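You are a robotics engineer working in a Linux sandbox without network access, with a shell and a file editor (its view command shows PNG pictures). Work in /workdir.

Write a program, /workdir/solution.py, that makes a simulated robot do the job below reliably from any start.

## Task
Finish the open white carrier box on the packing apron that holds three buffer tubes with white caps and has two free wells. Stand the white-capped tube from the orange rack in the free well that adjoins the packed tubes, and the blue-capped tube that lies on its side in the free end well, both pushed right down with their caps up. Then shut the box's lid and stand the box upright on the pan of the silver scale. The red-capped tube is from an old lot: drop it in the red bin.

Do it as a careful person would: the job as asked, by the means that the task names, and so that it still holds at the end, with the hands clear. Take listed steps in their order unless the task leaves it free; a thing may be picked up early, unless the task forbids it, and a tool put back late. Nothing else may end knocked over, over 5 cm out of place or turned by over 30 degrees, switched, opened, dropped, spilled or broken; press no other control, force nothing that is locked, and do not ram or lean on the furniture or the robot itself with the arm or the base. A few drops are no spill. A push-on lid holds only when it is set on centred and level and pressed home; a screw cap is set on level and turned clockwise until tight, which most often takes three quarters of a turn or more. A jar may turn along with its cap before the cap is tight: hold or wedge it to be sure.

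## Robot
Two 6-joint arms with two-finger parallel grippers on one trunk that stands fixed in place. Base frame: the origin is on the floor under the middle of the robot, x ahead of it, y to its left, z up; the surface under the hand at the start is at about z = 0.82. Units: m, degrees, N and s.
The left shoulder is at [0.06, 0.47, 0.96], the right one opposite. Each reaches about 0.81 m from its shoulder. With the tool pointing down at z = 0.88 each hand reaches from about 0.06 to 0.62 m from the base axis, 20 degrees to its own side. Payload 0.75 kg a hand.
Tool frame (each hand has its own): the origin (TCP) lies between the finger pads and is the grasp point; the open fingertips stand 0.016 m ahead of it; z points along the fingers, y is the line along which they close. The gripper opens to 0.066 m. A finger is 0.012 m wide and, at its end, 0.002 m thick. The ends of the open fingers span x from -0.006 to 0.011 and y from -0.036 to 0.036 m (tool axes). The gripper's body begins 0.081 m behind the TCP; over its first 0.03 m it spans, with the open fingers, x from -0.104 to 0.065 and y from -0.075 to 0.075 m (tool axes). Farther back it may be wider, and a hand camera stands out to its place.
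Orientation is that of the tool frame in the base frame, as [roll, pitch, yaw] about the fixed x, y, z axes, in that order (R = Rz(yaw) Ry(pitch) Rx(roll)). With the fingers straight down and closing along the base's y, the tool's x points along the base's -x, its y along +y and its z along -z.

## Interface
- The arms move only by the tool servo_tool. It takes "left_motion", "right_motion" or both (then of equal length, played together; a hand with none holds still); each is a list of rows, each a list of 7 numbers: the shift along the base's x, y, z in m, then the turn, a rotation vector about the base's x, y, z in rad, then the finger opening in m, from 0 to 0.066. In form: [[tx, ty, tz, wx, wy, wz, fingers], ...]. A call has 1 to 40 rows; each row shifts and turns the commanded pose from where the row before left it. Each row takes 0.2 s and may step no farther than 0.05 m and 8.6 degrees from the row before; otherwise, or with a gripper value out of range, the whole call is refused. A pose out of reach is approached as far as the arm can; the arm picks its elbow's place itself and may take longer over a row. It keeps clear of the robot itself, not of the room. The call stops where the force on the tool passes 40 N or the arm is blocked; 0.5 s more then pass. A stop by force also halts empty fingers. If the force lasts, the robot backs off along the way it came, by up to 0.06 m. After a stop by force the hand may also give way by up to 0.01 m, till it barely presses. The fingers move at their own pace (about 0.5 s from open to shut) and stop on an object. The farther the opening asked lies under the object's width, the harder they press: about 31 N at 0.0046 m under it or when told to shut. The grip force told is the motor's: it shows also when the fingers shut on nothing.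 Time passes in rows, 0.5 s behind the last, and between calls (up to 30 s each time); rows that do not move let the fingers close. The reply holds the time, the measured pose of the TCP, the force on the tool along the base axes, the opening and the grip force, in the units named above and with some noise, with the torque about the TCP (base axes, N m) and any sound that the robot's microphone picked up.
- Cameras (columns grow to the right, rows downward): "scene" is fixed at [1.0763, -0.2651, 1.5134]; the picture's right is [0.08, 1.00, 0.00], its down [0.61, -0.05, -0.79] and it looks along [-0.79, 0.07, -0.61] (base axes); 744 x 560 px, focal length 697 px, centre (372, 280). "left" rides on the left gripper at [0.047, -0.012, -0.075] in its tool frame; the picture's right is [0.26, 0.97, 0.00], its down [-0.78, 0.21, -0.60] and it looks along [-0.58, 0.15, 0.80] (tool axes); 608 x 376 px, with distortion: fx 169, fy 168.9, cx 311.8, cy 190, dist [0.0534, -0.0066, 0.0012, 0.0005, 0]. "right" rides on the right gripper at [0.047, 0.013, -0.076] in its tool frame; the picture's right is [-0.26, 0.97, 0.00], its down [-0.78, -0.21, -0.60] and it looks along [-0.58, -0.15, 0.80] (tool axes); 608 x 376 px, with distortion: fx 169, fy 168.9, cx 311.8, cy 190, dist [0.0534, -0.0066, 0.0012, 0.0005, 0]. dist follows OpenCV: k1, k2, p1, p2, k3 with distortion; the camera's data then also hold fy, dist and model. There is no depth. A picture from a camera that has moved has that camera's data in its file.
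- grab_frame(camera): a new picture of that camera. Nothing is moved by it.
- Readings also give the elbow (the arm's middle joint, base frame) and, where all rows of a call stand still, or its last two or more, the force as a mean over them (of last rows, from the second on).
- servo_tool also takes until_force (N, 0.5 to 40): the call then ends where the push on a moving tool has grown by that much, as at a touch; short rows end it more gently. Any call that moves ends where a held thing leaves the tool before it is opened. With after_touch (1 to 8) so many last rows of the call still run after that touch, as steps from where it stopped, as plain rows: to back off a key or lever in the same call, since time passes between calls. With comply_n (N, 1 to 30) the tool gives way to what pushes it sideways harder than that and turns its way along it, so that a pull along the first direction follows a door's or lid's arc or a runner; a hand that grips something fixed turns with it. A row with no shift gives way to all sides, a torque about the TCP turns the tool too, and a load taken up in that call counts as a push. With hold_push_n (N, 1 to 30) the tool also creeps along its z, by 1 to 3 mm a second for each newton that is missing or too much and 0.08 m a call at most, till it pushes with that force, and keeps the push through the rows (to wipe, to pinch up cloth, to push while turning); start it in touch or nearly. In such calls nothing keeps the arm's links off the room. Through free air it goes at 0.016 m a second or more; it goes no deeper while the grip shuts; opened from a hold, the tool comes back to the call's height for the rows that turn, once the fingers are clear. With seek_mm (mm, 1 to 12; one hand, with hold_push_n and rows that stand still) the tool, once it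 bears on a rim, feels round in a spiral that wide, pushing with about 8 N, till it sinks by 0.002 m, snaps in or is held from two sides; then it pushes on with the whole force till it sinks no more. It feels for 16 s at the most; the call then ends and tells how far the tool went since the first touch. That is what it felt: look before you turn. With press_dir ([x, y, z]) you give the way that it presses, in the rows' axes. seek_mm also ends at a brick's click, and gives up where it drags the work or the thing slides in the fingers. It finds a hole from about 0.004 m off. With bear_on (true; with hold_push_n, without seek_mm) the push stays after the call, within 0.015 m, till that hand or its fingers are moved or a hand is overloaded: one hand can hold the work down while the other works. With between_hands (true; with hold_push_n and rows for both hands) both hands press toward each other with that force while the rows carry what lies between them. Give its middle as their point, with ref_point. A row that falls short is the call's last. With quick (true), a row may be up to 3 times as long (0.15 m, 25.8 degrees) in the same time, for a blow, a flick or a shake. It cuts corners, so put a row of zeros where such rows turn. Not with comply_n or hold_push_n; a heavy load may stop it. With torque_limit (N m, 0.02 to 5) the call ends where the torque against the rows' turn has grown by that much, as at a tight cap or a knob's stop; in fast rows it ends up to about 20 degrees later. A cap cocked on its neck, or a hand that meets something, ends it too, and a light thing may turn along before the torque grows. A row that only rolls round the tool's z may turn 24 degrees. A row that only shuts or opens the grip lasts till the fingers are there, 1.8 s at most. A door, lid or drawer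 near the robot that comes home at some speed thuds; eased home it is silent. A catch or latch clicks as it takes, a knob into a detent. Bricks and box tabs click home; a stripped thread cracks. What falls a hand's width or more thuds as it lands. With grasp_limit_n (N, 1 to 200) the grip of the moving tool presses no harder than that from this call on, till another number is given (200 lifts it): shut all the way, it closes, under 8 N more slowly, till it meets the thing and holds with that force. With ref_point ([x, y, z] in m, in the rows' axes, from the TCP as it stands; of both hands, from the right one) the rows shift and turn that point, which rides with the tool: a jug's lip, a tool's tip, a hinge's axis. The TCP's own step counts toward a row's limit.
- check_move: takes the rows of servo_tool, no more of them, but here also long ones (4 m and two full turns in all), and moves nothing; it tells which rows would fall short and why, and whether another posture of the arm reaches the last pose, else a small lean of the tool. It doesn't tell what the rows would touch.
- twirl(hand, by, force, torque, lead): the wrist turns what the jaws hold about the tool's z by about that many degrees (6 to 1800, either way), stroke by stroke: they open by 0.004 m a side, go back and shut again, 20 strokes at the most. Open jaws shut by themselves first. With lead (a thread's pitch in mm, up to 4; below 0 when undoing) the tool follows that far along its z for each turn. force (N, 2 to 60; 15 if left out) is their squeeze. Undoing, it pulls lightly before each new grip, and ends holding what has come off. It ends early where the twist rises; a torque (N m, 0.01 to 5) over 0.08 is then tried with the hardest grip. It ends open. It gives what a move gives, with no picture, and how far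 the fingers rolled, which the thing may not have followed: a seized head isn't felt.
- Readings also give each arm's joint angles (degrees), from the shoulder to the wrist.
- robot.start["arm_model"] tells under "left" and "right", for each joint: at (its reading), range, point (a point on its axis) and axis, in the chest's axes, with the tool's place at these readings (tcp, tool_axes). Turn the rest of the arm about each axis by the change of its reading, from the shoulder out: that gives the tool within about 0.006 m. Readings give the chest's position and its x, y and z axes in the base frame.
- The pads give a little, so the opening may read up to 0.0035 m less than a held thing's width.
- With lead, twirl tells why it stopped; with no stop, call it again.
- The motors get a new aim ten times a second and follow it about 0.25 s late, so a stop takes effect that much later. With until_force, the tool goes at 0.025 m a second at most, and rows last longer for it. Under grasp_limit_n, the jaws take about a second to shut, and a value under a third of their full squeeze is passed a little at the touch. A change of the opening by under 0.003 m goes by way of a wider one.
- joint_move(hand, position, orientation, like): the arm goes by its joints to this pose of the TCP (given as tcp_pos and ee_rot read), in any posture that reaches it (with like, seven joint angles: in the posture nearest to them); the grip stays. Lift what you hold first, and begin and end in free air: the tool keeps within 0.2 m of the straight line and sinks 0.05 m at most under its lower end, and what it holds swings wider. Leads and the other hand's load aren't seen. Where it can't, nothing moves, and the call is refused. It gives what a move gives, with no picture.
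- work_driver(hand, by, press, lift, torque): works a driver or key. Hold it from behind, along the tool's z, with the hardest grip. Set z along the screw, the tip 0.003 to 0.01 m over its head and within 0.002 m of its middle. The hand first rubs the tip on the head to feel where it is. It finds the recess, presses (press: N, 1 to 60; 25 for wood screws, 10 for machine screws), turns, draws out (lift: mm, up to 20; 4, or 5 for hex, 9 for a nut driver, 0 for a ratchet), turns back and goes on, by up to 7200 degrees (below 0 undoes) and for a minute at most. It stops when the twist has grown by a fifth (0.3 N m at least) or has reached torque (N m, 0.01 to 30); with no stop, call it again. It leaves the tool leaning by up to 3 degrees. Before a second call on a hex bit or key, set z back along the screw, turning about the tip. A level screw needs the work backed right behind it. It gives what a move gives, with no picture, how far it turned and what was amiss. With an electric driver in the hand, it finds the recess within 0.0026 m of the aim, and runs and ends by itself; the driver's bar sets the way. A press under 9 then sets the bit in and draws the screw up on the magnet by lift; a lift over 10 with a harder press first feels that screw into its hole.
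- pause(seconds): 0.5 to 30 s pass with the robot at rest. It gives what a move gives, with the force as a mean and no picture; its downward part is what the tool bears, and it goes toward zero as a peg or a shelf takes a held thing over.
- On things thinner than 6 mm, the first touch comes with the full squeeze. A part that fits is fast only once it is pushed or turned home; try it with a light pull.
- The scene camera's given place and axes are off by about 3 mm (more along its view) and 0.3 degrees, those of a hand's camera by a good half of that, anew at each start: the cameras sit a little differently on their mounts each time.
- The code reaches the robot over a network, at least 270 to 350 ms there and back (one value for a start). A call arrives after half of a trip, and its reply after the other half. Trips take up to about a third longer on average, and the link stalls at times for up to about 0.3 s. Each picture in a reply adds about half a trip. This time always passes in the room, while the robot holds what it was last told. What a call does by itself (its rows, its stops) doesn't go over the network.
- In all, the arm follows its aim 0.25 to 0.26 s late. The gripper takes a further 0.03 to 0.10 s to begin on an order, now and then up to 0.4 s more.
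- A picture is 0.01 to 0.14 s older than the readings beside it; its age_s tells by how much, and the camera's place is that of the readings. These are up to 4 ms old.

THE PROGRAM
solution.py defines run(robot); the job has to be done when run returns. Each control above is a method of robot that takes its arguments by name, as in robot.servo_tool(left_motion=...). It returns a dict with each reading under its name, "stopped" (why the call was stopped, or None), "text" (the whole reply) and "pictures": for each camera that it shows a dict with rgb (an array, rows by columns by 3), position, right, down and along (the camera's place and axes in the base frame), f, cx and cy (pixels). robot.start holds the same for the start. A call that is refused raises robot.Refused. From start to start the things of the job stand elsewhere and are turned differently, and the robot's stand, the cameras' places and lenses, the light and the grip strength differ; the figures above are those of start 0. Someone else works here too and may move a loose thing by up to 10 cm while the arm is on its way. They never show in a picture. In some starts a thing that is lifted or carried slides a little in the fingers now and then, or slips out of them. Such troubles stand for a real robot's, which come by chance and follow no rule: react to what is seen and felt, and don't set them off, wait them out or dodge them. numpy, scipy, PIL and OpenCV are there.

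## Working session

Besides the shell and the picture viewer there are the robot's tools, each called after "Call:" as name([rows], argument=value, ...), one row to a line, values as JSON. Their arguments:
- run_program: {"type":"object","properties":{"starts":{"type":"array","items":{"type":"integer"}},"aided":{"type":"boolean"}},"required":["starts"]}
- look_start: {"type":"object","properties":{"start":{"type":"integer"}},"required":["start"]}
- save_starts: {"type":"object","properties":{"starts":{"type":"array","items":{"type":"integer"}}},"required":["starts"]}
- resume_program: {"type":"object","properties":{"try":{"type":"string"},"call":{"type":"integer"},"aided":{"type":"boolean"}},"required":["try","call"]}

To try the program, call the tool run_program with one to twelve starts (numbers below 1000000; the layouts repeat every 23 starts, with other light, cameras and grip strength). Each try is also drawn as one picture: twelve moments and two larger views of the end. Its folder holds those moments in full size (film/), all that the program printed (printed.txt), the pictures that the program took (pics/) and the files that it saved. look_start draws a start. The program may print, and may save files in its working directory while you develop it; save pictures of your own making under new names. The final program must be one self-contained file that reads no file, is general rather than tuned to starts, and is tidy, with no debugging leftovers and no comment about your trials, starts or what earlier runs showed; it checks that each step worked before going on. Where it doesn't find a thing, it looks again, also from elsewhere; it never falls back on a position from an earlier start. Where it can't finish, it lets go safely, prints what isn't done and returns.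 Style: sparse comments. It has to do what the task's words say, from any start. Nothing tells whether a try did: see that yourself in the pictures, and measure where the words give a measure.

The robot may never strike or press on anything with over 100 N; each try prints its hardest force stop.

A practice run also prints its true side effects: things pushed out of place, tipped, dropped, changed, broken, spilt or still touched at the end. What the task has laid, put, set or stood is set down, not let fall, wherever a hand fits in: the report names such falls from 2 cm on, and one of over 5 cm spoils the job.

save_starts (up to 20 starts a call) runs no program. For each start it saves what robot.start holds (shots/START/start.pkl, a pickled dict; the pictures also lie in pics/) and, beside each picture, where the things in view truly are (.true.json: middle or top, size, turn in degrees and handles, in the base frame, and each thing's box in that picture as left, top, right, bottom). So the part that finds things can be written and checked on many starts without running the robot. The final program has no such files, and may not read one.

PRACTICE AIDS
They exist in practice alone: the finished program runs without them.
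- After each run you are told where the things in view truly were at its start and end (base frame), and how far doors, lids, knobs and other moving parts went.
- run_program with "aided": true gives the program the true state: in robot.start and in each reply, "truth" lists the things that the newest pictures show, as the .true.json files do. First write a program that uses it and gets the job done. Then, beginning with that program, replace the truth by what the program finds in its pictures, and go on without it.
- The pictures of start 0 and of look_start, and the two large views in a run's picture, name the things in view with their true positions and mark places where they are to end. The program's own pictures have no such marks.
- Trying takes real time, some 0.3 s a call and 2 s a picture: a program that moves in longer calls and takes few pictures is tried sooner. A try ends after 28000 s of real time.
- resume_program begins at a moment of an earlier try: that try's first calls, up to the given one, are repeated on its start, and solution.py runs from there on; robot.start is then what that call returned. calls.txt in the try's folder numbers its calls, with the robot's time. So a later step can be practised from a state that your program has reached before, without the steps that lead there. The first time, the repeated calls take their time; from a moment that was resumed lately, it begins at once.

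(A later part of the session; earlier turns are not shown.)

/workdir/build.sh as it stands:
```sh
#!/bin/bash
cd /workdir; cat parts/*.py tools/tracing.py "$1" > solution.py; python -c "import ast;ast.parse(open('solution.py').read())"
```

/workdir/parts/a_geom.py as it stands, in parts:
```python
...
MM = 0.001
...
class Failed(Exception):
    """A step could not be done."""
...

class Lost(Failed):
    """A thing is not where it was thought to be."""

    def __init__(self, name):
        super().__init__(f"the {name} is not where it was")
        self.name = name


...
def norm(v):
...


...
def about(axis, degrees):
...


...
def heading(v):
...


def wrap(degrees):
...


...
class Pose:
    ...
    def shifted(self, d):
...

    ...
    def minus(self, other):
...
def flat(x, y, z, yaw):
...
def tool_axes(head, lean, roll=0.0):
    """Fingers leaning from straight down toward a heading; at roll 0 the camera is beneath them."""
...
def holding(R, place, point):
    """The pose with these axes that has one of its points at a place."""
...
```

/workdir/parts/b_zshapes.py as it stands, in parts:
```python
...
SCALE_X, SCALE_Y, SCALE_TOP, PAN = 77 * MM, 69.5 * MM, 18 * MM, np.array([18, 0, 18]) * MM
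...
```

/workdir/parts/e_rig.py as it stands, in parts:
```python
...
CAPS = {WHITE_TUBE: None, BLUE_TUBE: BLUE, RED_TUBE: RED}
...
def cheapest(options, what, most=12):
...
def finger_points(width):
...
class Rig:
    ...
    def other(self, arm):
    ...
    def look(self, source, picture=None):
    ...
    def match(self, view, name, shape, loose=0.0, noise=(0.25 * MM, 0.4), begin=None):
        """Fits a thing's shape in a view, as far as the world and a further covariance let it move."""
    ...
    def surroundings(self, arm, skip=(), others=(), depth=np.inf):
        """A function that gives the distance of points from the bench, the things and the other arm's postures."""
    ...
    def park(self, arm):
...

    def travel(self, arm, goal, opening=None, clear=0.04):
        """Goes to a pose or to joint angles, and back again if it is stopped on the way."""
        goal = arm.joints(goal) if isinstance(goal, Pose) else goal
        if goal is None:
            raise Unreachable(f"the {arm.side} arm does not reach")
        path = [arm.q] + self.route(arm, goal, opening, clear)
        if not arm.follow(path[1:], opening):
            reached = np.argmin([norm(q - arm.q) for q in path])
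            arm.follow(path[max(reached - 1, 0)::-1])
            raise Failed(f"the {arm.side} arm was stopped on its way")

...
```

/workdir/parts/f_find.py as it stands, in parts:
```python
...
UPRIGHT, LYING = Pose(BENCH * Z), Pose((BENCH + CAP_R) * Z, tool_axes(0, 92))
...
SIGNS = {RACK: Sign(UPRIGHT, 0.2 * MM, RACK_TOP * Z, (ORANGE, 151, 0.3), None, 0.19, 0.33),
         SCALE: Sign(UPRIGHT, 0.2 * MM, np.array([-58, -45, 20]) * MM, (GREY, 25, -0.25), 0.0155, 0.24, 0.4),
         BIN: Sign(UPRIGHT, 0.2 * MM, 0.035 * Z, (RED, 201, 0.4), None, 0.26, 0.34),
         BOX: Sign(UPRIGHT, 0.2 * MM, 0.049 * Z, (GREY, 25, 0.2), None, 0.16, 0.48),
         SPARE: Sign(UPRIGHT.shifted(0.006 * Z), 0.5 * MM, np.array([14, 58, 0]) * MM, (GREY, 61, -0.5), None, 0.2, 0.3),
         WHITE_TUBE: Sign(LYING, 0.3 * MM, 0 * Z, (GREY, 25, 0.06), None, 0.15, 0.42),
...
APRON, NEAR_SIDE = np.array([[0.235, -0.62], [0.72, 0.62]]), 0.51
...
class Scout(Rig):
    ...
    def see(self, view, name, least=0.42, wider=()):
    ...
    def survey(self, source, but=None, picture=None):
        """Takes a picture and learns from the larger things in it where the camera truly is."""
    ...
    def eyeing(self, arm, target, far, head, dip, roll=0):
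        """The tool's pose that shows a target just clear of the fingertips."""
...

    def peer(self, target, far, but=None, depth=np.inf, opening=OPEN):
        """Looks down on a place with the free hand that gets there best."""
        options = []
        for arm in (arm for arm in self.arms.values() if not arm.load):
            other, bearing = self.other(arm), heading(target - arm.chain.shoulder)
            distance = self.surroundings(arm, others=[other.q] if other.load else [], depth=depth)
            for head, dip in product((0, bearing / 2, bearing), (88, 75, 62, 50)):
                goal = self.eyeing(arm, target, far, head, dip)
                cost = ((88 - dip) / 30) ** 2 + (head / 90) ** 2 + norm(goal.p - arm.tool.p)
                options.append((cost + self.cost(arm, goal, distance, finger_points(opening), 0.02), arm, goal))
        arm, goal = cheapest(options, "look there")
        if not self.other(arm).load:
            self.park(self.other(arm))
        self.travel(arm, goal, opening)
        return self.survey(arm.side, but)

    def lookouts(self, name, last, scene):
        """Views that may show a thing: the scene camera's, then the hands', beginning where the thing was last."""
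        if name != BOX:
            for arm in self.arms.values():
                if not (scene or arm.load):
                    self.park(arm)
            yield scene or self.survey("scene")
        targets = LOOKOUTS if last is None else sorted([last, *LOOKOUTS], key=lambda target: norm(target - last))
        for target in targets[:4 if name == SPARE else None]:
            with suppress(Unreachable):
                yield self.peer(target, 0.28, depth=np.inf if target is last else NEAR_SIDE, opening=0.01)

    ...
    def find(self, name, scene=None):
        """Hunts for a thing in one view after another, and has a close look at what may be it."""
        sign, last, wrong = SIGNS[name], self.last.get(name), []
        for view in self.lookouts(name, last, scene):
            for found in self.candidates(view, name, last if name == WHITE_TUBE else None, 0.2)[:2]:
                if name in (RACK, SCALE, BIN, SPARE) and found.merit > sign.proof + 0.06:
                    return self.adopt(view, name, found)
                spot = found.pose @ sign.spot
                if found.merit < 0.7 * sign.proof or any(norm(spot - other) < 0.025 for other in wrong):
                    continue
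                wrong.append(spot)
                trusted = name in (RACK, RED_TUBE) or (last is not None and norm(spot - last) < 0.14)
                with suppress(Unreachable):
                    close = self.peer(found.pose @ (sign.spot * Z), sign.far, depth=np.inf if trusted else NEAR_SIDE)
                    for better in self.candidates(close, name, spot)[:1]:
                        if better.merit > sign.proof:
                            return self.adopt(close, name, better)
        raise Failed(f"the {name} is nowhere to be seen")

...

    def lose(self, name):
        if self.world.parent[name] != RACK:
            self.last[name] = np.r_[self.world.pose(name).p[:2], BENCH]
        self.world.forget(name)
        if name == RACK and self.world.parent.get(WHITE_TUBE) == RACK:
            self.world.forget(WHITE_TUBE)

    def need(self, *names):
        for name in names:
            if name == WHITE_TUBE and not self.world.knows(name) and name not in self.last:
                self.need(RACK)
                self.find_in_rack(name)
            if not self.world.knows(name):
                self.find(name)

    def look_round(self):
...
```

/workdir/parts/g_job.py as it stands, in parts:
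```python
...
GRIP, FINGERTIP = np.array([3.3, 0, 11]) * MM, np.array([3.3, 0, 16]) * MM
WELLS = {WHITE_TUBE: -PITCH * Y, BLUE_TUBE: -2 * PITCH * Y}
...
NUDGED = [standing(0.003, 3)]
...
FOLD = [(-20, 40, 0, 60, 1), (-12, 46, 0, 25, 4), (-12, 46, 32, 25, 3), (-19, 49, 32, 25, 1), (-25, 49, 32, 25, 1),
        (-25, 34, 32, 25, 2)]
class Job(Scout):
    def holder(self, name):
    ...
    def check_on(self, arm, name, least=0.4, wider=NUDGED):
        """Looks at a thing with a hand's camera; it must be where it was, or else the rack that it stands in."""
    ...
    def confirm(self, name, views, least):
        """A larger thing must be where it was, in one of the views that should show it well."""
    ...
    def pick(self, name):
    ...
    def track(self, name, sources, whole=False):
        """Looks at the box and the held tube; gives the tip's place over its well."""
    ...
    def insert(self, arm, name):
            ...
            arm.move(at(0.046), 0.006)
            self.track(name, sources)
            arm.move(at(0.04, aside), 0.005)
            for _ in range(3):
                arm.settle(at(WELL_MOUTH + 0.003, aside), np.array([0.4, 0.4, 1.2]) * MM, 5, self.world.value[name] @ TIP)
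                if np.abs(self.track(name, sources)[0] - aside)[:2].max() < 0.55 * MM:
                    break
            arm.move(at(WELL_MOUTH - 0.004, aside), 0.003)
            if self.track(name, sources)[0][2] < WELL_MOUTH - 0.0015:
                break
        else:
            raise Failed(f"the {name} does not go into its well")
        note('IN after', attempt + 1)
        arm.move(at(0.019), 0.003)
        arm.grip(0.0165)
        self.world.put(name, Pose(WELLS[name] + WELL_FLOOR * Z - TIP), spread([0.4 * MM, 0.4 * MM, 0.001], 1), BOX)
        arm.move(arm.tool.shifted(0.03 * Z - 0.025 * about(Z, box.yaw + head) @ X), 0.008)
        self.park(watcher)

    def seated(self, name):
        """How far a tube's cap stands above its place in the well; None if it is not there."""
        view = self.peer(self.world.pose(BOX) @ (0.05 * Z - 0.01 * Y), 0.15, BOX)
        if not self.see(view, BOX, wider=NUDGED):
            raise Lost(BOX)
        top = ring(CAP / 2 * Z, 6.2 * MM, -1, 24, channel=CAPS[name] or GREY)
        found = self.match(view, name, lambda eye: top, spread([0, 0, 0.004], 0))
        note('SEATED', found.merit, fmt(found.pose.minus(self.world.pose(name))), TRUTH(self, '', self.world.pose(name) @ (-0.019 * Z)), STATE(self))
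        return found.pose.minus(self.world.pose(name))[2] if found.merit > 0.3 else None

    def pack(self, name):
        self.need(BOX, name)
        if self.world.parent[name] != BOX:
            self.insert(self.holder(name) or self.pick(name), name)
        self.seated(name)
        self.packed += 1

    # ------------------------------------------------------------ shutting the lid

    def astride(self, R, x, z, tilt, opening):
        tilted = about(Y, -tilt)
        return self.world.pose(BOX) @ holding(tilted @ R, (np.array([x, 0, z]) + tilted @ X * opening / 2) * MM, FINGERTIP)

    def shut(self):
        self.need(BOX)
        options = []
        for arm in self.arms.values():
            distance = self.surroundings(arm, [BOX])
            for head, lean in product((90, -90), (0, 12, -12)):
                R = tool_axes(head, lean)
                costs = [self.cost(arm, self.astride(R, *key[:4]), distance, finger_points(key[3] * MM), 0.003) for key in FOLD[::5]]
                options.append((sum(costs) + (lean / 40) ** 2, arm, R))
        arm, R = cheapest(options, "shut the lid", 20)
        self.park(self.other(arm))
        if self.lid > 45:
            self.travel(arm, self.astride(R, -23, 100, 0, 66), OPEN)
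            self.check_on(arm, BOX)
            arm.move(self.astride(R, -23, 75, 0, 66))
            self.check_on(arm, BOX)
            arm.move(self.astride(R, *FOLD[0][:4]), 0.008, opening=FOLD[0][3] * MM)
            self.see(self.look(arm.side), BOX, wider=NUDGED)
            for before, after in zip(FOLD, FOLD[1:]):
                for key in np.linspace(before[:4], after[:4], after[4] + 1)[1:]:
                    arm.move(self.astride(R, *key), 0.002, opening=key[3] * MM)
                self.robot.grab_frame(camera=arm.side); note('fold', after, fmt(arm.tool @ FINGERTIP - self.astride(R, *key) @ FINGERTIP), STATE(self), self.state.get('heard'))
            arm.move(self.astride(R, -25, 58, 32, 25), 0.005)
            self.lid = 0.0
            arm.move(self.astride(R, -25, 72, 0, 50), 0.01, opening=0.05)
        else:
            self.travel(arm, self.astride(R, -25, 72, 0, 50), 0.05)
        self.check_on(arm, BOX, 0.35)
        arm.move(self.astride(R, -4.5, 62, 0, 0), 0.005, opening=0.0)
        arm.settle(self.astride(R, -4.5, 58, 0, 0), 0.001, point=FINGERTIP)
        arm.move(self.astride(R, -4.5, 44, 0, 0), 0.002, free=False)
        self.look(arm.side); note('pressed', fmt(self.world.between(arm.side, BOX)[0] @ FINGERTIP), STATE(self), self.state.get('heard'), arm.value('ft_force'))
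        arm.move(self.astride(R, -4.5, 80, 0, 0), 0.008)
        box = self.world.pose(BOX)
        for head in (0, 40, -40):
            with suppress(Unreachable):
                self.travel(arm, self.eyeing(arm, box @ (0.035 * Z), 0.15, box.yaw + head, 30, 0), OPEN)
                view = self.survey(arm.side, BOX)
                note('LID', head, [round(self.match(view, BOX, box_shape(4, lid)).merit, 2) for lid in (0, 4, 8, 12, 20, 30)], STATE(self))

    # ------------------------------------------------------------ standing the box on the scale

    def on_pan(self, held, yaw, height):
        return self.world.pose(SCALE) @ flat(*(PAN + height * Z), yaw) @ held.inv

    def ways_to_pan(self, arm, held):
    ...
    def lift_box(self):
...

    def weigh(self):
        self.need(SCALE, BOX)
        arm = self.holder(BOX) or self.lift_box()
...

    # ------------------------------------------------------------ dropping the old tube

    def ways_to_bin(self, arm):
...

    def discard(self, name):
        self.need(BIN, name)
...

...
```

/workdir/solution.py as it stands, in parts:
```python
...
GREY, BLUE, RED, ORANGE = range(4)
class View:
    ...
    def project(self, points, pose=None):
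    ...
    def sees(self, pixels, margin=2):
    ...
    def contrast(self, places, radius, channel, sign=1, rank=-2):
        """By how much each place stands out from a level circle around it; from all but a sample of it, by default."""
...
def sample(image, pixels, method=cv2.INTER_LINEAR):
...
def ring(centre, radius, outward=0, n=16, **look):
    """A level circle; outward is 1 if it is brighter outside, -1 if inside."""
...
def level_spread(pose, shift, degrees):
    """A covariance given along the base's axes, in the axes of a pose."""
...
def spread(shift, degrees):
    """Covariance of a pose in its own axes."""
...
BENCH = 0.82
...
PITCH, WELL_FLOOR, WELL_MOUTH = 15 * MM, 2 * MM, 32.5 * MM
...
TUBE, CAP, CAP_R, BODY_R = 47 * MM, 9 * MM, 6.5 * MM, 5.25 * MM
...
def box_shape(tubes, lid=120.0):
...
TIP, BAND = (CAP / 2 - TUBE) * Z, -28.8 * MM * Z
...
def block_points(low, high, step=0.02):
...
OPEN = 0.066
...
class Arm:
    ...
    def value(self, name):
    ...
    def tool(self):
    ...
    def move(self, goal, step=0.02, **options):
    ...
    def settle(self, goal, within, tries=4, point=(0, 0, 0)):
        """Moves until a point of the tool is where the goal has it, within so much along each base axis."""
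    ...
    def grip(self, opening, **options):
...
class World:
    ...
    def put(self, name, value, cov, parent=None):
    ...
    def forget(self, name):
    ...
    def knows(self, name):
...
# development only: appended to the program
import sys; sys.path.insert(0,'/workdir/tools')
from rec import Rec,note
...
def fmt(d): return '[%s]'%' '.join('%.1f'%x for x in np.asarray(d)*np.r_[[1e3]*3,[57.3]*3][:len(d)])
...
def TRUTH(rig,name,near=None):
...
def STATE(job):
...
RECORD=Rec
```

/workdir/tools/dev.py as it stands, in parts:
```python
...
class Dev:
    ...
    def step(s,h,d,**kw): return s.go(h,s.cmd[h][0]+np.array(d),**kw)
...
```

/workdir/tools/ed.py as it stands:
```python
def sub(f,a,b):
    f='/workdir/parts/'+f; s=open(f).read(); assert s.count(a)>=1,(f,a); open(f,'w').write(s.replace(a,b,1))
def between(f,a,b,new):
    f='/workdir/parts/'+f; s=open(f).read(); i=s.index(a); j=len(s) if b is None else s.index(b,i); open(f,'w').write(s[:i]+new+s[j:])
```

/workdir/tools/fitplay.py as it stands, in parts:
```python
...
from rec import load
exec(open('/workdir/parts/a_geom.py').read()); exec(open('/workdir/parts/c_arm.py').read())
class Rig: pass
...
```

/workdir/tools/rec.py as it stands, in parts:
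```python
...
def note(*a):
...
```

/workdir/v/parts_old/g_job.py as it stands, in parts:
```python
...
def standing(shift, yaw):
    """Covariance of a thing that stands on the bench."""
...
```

View /workdir/v/a.png

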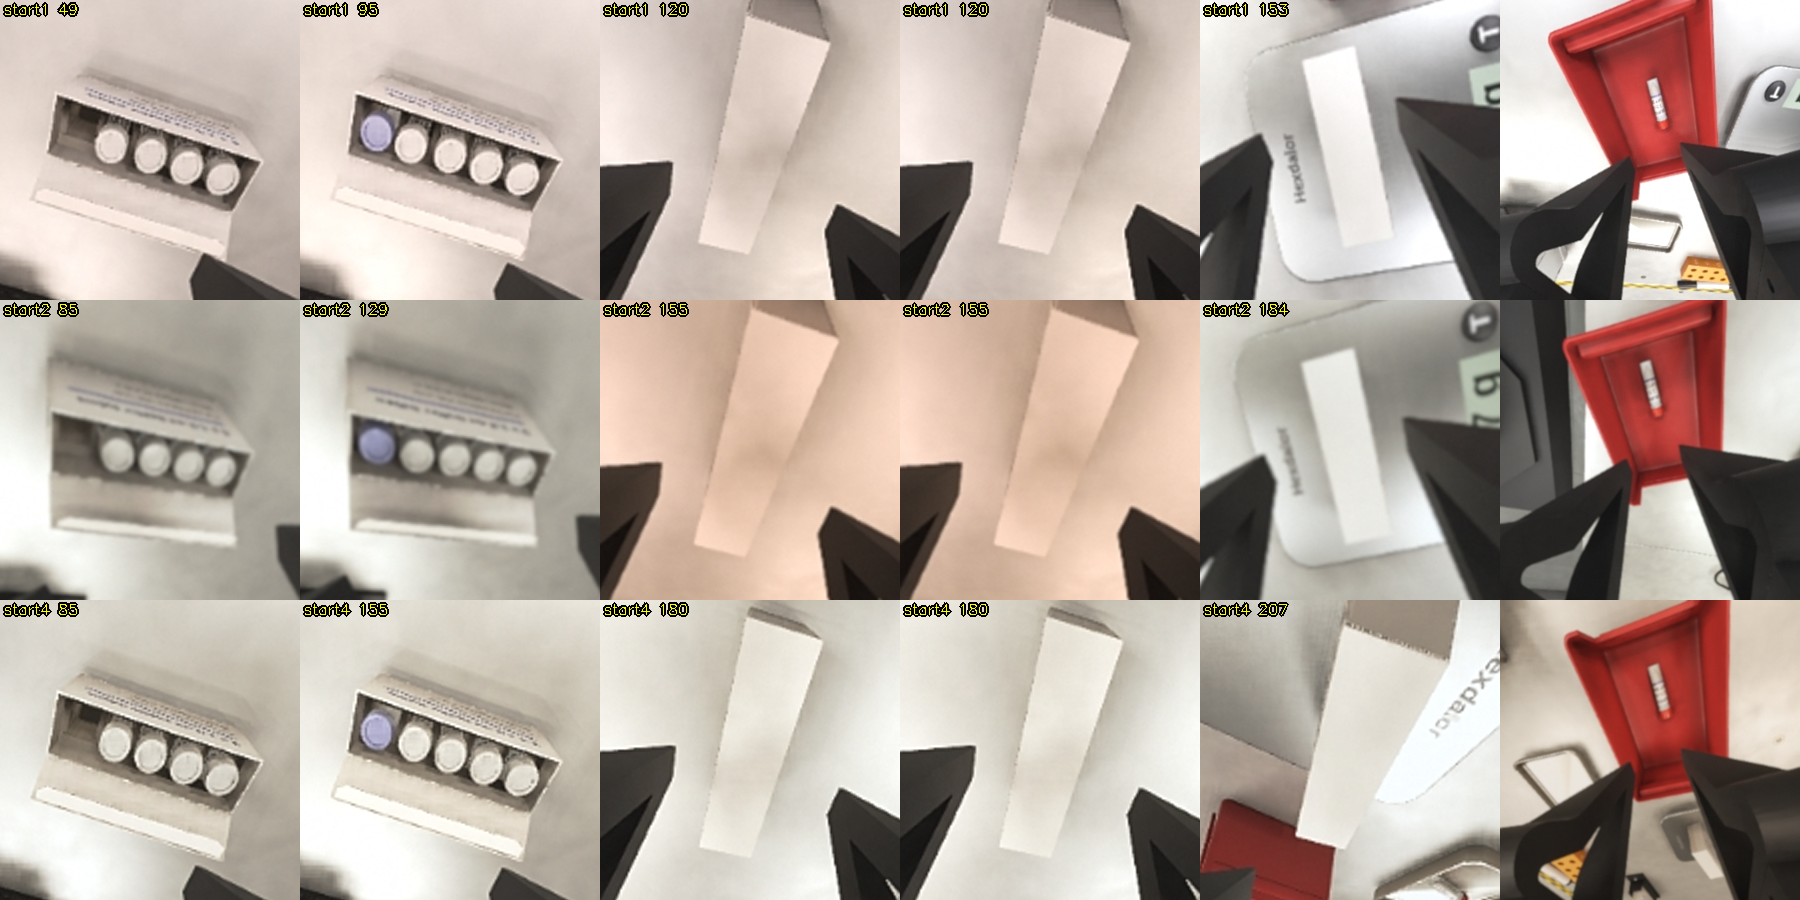

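```bash
cd /workdir; cp -r parts v/parts_020; cat > /tmp/e.py <<'E'
import sys; sys.path.insert(0,'/workdir/tools')
from ed import *
sub('f_find.py','''    def peer(self, target, far, but=None, depth=np.inf, opening=OPEN):''','''    def peer(self, target, far, but=None, depth=np.inf, opening=OPEN, steep=88, facing=0):''')
sub('f_find.py','''            other, bearing = self.other(arm), heading(target - arm.chain.shoulder)
            distance = self.surroundings(arm, others=[other.q] if other.load else [], depth=depth)
            for head, dip in product((0, bearing / 2, bearing), (88, 75, 62, 50)):
                goal = self.eyeing(arm, target, far, head, dip)
                cost = ((88 - dip) / 30) ** 2 + (head / 90) ** 2 + norm(goal.p - arm.tool.p)
''','''            swing, distance = wrap(heading(target - arm.chain.shoulder) - facing), self.surroundings(arm, depth=depth)
            for share, dip in product((0, 0.25, 0.5, 1), (88, 75, 62, 50, 35)):
                goal = self.eyeing(arm, target, far, facing + share * swing, dip)
                cost = ((steep - dip) / 30) ** 2 + (share * swing / steep) ** 2 + norm(goal.p - arm.tool.p)
''')
sub('f_find.py','''        if not self.other(arm).load:
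            self.park(self.other(arm))
        self.travel(arm, goal, opening)''','''        self.park(self.other(arm))
        self.travel(arm, goal, opening)''')
sub('f_find.py','''            for arm in self.arms.values():
                if not (scene or arm.load):
                    self.park(arm)
            yield scene or self.survey("scene")''','''            if not scene:
                self.park_both()
            yield scene or self.survey("scene")''')
sub('e_rig.py','''    def travel(self, arm, goal''','''    def park_both(self):
        for arm in sorted(self.arms.values(), key=lambda arm: -arm.tool.p[2]):
            self.park(arm)

    def travel(self, arm, goal''')
between('f_find.py','    def lose(self, name):','    def need(','''    def lose(self, name):
        """Forgets where a thing is, but for where to begin looking."""
        place = np.r_[self.world.pose(name).p[:2], BENCH]
        self.world.forget(name)
        if name == RACK and self.world.parent.get(WHITE_TUBE) == RACK:
            self.world.forget(WHITE_TUBE)
        self.last[name] = place
        if name == WHITE_TUBE and norm(place - self.world.pose(RACK).p) < 0.1:
            del self.last[name]

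''')
between('g_job.py','''        note('IN after', attempt + 1)''','    # ------------------------------------------------------------ shutting','''        note('IN after', attempt + 1)
        arm.grip(0.0165)
        self.assume_in_well(name)
        arm.move(arm.tool.shifted(0.03 * Z - 0.025 * about(Z, box.yaw + head) @ X), 0.008)

    def assume_in_well(self, name):
        self.world.put(name, Pose(WELLS[name] + WELL_FLOOR * Z - TIP), spread([0.4 * MM, 0.4 * MM, 0.001], 1), BOX)

    def view_box(self, steep):
        box = self.world.pose(BOX)
        view = self.peer(box @ (0.045 * Z), 0.15, BOX, NEAR_SIDE + 0.02, steep=steep, facing=box.yaw)
        if not self.see(view, BOX, 0.35, NUDGED):
            raise Lost(BOX)
        return view

    def seated(self, name):
        """Whether a tube's cap shows in its well, level with the others."""
        view = self.view_box(60)
        top = ring(CAP / 2 * Z, 6.2 * MM, -1, 24, channel=CAPS[name] or GREY)
        found = self.match(view, name, lambda eye: top, spread([0, 0, 0.003], 0))
        tint = view.contrast(found.pose @ (CAP / 2 * Z)[None], 0.012, BLUE, rank=6)[0]
        proud = found.pose.minus(self.world.pose(name))[2]
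        note('SEATED', '%.2f tint %.2f proud %.1f' % (found.merit, tint, proud / MM), TRUTH(self, '', self.world.pose(name) @ (-0.019 * Z)), STATE(self))
        return proud < 0.005 and (tint > 0.12 if CAPS[name] else found.merit > 0.35)

    def pack(self, name):
        self.need(BOX, name)
        if self.world.parent[name] != BOX:
            self.insert(self.holder(name) or self.pick(name), name)
        if not self.seated(name):
            self.press(*self.lid_hand(), WELLS[name] + 0.046 * Z, 0.09)
            if not self.seated(name):
                raise Lost(name)
        self.packed += 1

''')
sub('g_job.py','''            if self.track(name, sources)[0][2] < WELL_MOUTH - 0.0015:
                break
''','''            if self.track(name, sources)[0][2] < WELL_MOUTH - 0.0015:
                arm.move(at(0.019), 0.003)
                if (self.world.between(name, BOX)[0] @ TIP)[2] < 0.026:
                    break
''')
between('g_job.py','    def shut(self):','    # ------------------------------------------------------------ standing the box','''    def lid_hand(self):
        """The arm, and its tool's axes in the box's frame, that best gets astride the box."""
        options = []
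        for arm in self.arms.values():
            distance = self.surroundings(arm, [BOX, *WELLS])
            for head, lean in product((90, -90), (0, 12, -12, 24)):
                R = tool_axes(head, lean)
                costs = [self.cost(arm, self.astride(R, *key[:4]), distance, finger_points(key[3] * MM), 0.003) for key in FOLD[::5]]
                options.append((sum(costs) + (lean / 40) ** 2, arm, R))
        arm, R = cheapest(options, "get at the lid", 20)
        self.park(self.other(arm))
        return arm, R

    def fold(self, arm, R):
        """One finger braces the box's front while the other brings the lid over and tucks it in."""
        self.travel(arm, self.astride(R, -23, 100, 0, 66), OPEN)
        self.check_on(arm, BOX)
        arm.move(self.astride(R, -23, 75, 0, 66))
        self.check_on(arm, BOX)
        arm.move(self.astride(R, *FOLD[0][:4]), 0.008, opening=FOLD[0][3] * MM)
        self.see(self.look(arm.side), BOX, wider=NUDGED)
        for before, after in zip(FOLD, FOLD[1:]):
            for key in np.linspace(before[:4], after[:4], after[4] + 1)[1:]:
                arm.move(self.astride(R, *key), 0.002, opening=key[3] * MM)
        note('folded', self.state.get('heard'))
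        self.lid = 0.0
        arm.move(self.astride(R, -25, 58, 32, 25), 0.005)
        arm.move(self.astride(R, -25, 72, 0, 50), 0.01, opening=0.05)

    def press(self, arm, R, point, start):
        """Pushes the shut fingertips down from a height to a point in the box's frame."""
        def at(height):
            return self.world.pose(BOX) @ holding(R, point * (1, 1, 0) + height * Z, FINGERTIP)

        self.travel(arm, at(start + 0.015), 0.04, 0.02)
        self.check_on(arm, BOX, 0.33)
        arm.move(at(start + 0.004), 0.005, opening=0.0)
        arm.settle(at(start), 0.001, point=FINGERTIP)
        arm.move(at(point[2]), 0.002, free=False)
        note('pressed', fmt(self.world.between(arm.side, BOX)[0] @ FINGERTIP), arm.value('ft_force'))
        arm.move(at(start + 0.022), 0.008)

    def lid_angle(self):
        view = self.view_box(30)
        merits = {lid: self.match(view, BOX, box_shape(4, lid)).merit for lid in (0.0, 12.0, 120.0)}
        note('LID', np.round(list(merits.values()), 2), STATE(self))
        return max(merits, key=merits.get)

    def shut(self):
        self.need(BOX)
        for _ in range(3):
            arm, R = self.lid_hand()
            if self.lid > 45:
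                self.fold(arm, R)
            self.press(arm, R, np.array([-4.5, 0, 46]) * MM, 0.058)
            self.lid = self.lid_angle()
            if not self.lid:
                return
        raise Failed("the lid does not stay shut")

''')
sub('g_job.py','''        self.check_on(arm, BOX, 0.35)
        note('WEIGHED', STATE(self), self.world.pose(BOX).p)
''','''        self.check_on(arm, BOX, 0.35)
        note('WEIGHED', STATE(self), self.world.pose(BOX).p)
''')
between('g_job.py','''        self.look(arm.side)

    # ------------------------------------------------------------ keeping at it''',None,'''        if not self.in_bin(self.look(arm.side)) and not self.in_bin(self.peer(self.world.pose(BIN).p, 0.24)):
            raise Lost(name)

    def in_bin(self, view):
        """Whether something pale of a tube's size lies on the bin's red floor."""
        self.confirm(BIN, [view], 0.25)
        view.pose = self.world.pose(view.camera)
        at = view.project(self.world.pose(BIN) @ block_points((-0.038, -0.052, 0.008), (0.038, 0.057, 0.0081), 0.002))
        redness = sample(view.channels[RED], at)
        pale = (view.sees(at) & (redness < 0.3 * np.median(redness))).sum()
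        note('IN BIN', pale, len(at), view.sees(at).mean(), np.median(redness))
        return pale > 50

    # ------------------------------------------------------------ keeping at it

    def set_down(self, arm):
        """Puts what a hand holds on a free spot that both arms reach."""
        name, options = arm.load, []
        distance, tips, held = self.surroundings(arm, depth=NEAR_SIDE), self.tips(arm, arm.width + 0.016), self.world.value[name]
        for x, y, yaw, flip in product((0.29, 0.35, 0.41), np.arange(-4, 5) * 0.05, range(0, 360, 45), (0, 180)):
            pose = flat(x, y, 0, yaw) @ SIGNS[name].rest @ Pose(R=about(Z, flip))
            goal = pose @ held.inv
            if goal.R[2, 2] < -0.4 and distance(goal @ tips, 0.0).min() > 0.025:
                awkward = abs(yaw % 360 - 180) < 90 if name == BOX else yaw % 180 != 90
                options.append((self.cost(arm, goal, distance, tips, 0.025) + (y / 0.08) ** 2 + abs(x - 0.36) / 0.1 + awkward, goal, pose))
        goal, pose = cheapest(options, f"set the {name} down", 30)
        self.travel(arm, goal.shifted(0.025 * Z), clear=0.02)
        arm.move(goal, 0.003)
        arm.grip(arm.width + 0.016)
        self.world.put(name, pose, level_spread(pose, [0.004, 0.004, 0.3 * MM], [0.2, 0.2, 5]))
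        arm.move(goal.shifted(0.065 * Z), 0.008)

    def free_hands(self):
        for arm in self.arms.values():
            if arm.load:
                self.set_down(arm)

    def achieve(self, step, *args):
        """Does a step; what is lost on the way is looked for anew, and after other trouble it is taken up afresh."""
        for tries_left in range(6, -1, -1):
            try:
                return step(*args)
            except Failed as trouble:
                note('TROUBLE', repr(trouble), self.robot.n)
                if isinstance(trouble, Lost):
                    self.mislaid(trouble.name)
                else:
                    self.free_hands()
                if not tries_left or isinstance(trouble, Missing):
                    raise

    def mislaid(self, name):
        """A tube that was lost right over its well may have dropped into it."""
        loose = name in WELLS and self.world.parent[name] is None and self.world.knows(BOX)
        if loose and norm((self.world.between(name, BOX)[0] @ TIP - WELLS[name])[:2]) < 0.01:
            self.assume_in_well(name)
        else:
            self.lose(name)


def run(robot):
    job = Job(RECORD(robot))
    job.look_round()
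    carrier_steps = [("stand the white-capped tube in its well", job.pack, WHITE_TUBE),
                     ("stand the blue-capped tube in its well", job.pack, BLUE_TUBE),
                     ("shut the lid", job.shut), ("stand the box on the scale", job.weigh)]
    for steps in (carrier_steps, [("drop the red-capped tube in the bin", job.discard, RED_TUBE)]):
        try:
            while steps:
                note('STEP', steps[0][0], job.robot.n, job.state['time_s'])
                job.achieve(*steps[0][1:])
                steps.pop(0)
        except Failed as trouble:
            note('FAILED', trouble)
            print(f"Not done ({trouble}): {', '.join(step[0] for step in steps)}.")
            with suppress(Failed):
                job.free_hands()
    with suppress(Failed):
        job.park_both()
''')
sub('a_geom.py','''class Lost(Failed):''','''class Missing(Failed):
    """A thing was looked for everywhere in vain."""


class Lost(Failed):''')
sub('f_find.py','raise Failed(f"the {name} is nowhere','raise Missing(f"the {name} is nowhere')
E
python /tmp/e.py; ./build.sh exp0.py; python -c "import solution" ; python -m pyflakes solution.py 2>/dev/null | head
```

```text
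(no output)
```

```bash
cd /workdir; cat > /tmp/e.py <<'E'
import sys; sys.path.insert(0,'/workdir/tools')
from ed import *
sub('g_job.py','''        self.packed += 1
''','''        self.packed += 1
        self.world.forget(name)
''')
between('g_job.py','    def weigh(self):','    # ------------------------------------------------------------ dropping the old','''    def put_on_pan(self, arm):
        yaw, = cheapest(self.ways_to_pan(arm, self.world.value[BOX]), "reach the scale", 20)
        self.travel(arm, self.on_pan(self.world.value[BOX], yaw, 0.012), clear=0.012)
        views = [self.look(arm.side), self.look("scene")]
        self.confirm(SCALE, views, 0.33)
        self.see(views[0], BOX, 0.4, [spread(0.002, 4)])
        note('over', STATE(self), self.world.pose(BOX).p)
        for height in (0.004, -0.003):
            arm.move(self.on_pan(self.world.value[BOX], yaw, height), 0.002, free=height > 0)
        arm.grip(0.04)
        self.world.put(BOX, flat(*PAN, yaw), standing(0.002, 2), SCALE)
        arm.move(arm.tool.shifted(0.065 * Z), 0.008)

    def weigh(self):
        self.need(SCALE, BOX)
        if self.world.parent[BOX] != SCALE:
            arm = self.holder(BOX) or self.lift_box()
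            self.put_on_pan(arm)
            if self.see(self.look(arm.side), BOX, 0.4, NUDGED):
                note('WEIGHED', STATE(self), self.world.pose(BOX).p)
                return
        if not self.see(self.peer(self.world.pose(BOX) @ (0.03 * Z), 0.17, BOX, steep=55), BOX, 0.33, [standing(0.006, 6)]):
            raise Lost(BOX)

''')
between('g_job.py','    def discard(self, name):','    def in_bin(','''    def put_in_bin(self, arm):
        goal, = cheapest(self.ways_to_bin(arm), "reach the bin", 20)
        self.travel(arm, goal.shifted(0.065 * Z), clear=0.025)
        self.confirm(BIN, [self.look(arm.side), self.look("scene")], 0.33)
        arm.move(cheapest(self.ways_to_bin(arm), "reach the bin", 20)[0], 0.01)
        arm.grip(0.03)
        self.world.put(RED_TUBE, Pose(0.01 * Z, LYING.R), spread(0.02, 20), BIN)
        arm.move(arm.tool.shifted(0.09 * Z), 0.015)

    def discard(self):
        self.need(BIN, RED_TUBE)
        if self.world.parent[RED_TUBE] != BIN:
            arm = self.holder(RED_TUBE) or self.pick(RED_TUBE)
            self.put_in_bin(arm)
            if self.in_bin(self.look(arm.side)):
                return
        if not self.in_bin(self.peer(self.world.pose(BIN).p, 0.24)):
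            raise Lost(RED_TUBE)

''')
sub('g_job.py','job.discard, RED_TUBE)','job.discard)')
sub('g_job.py','[BOX, *WELLS]','[BOX]')
sub('g_job.py','''        distance = self.surroundings(arm, [BOX])
            for head, lean in product((90, -90), (0, 12, -12, 24)):''','''        distance = self.surroundings(arm, [BOX, *WELLS])
            for head, lean in product((90, -90), (0, 12, -12, 24)):''')
E
python /tmp/e.py; ./build.sh exp0.py; python -c "import solution"
```

```text
(no output)
```

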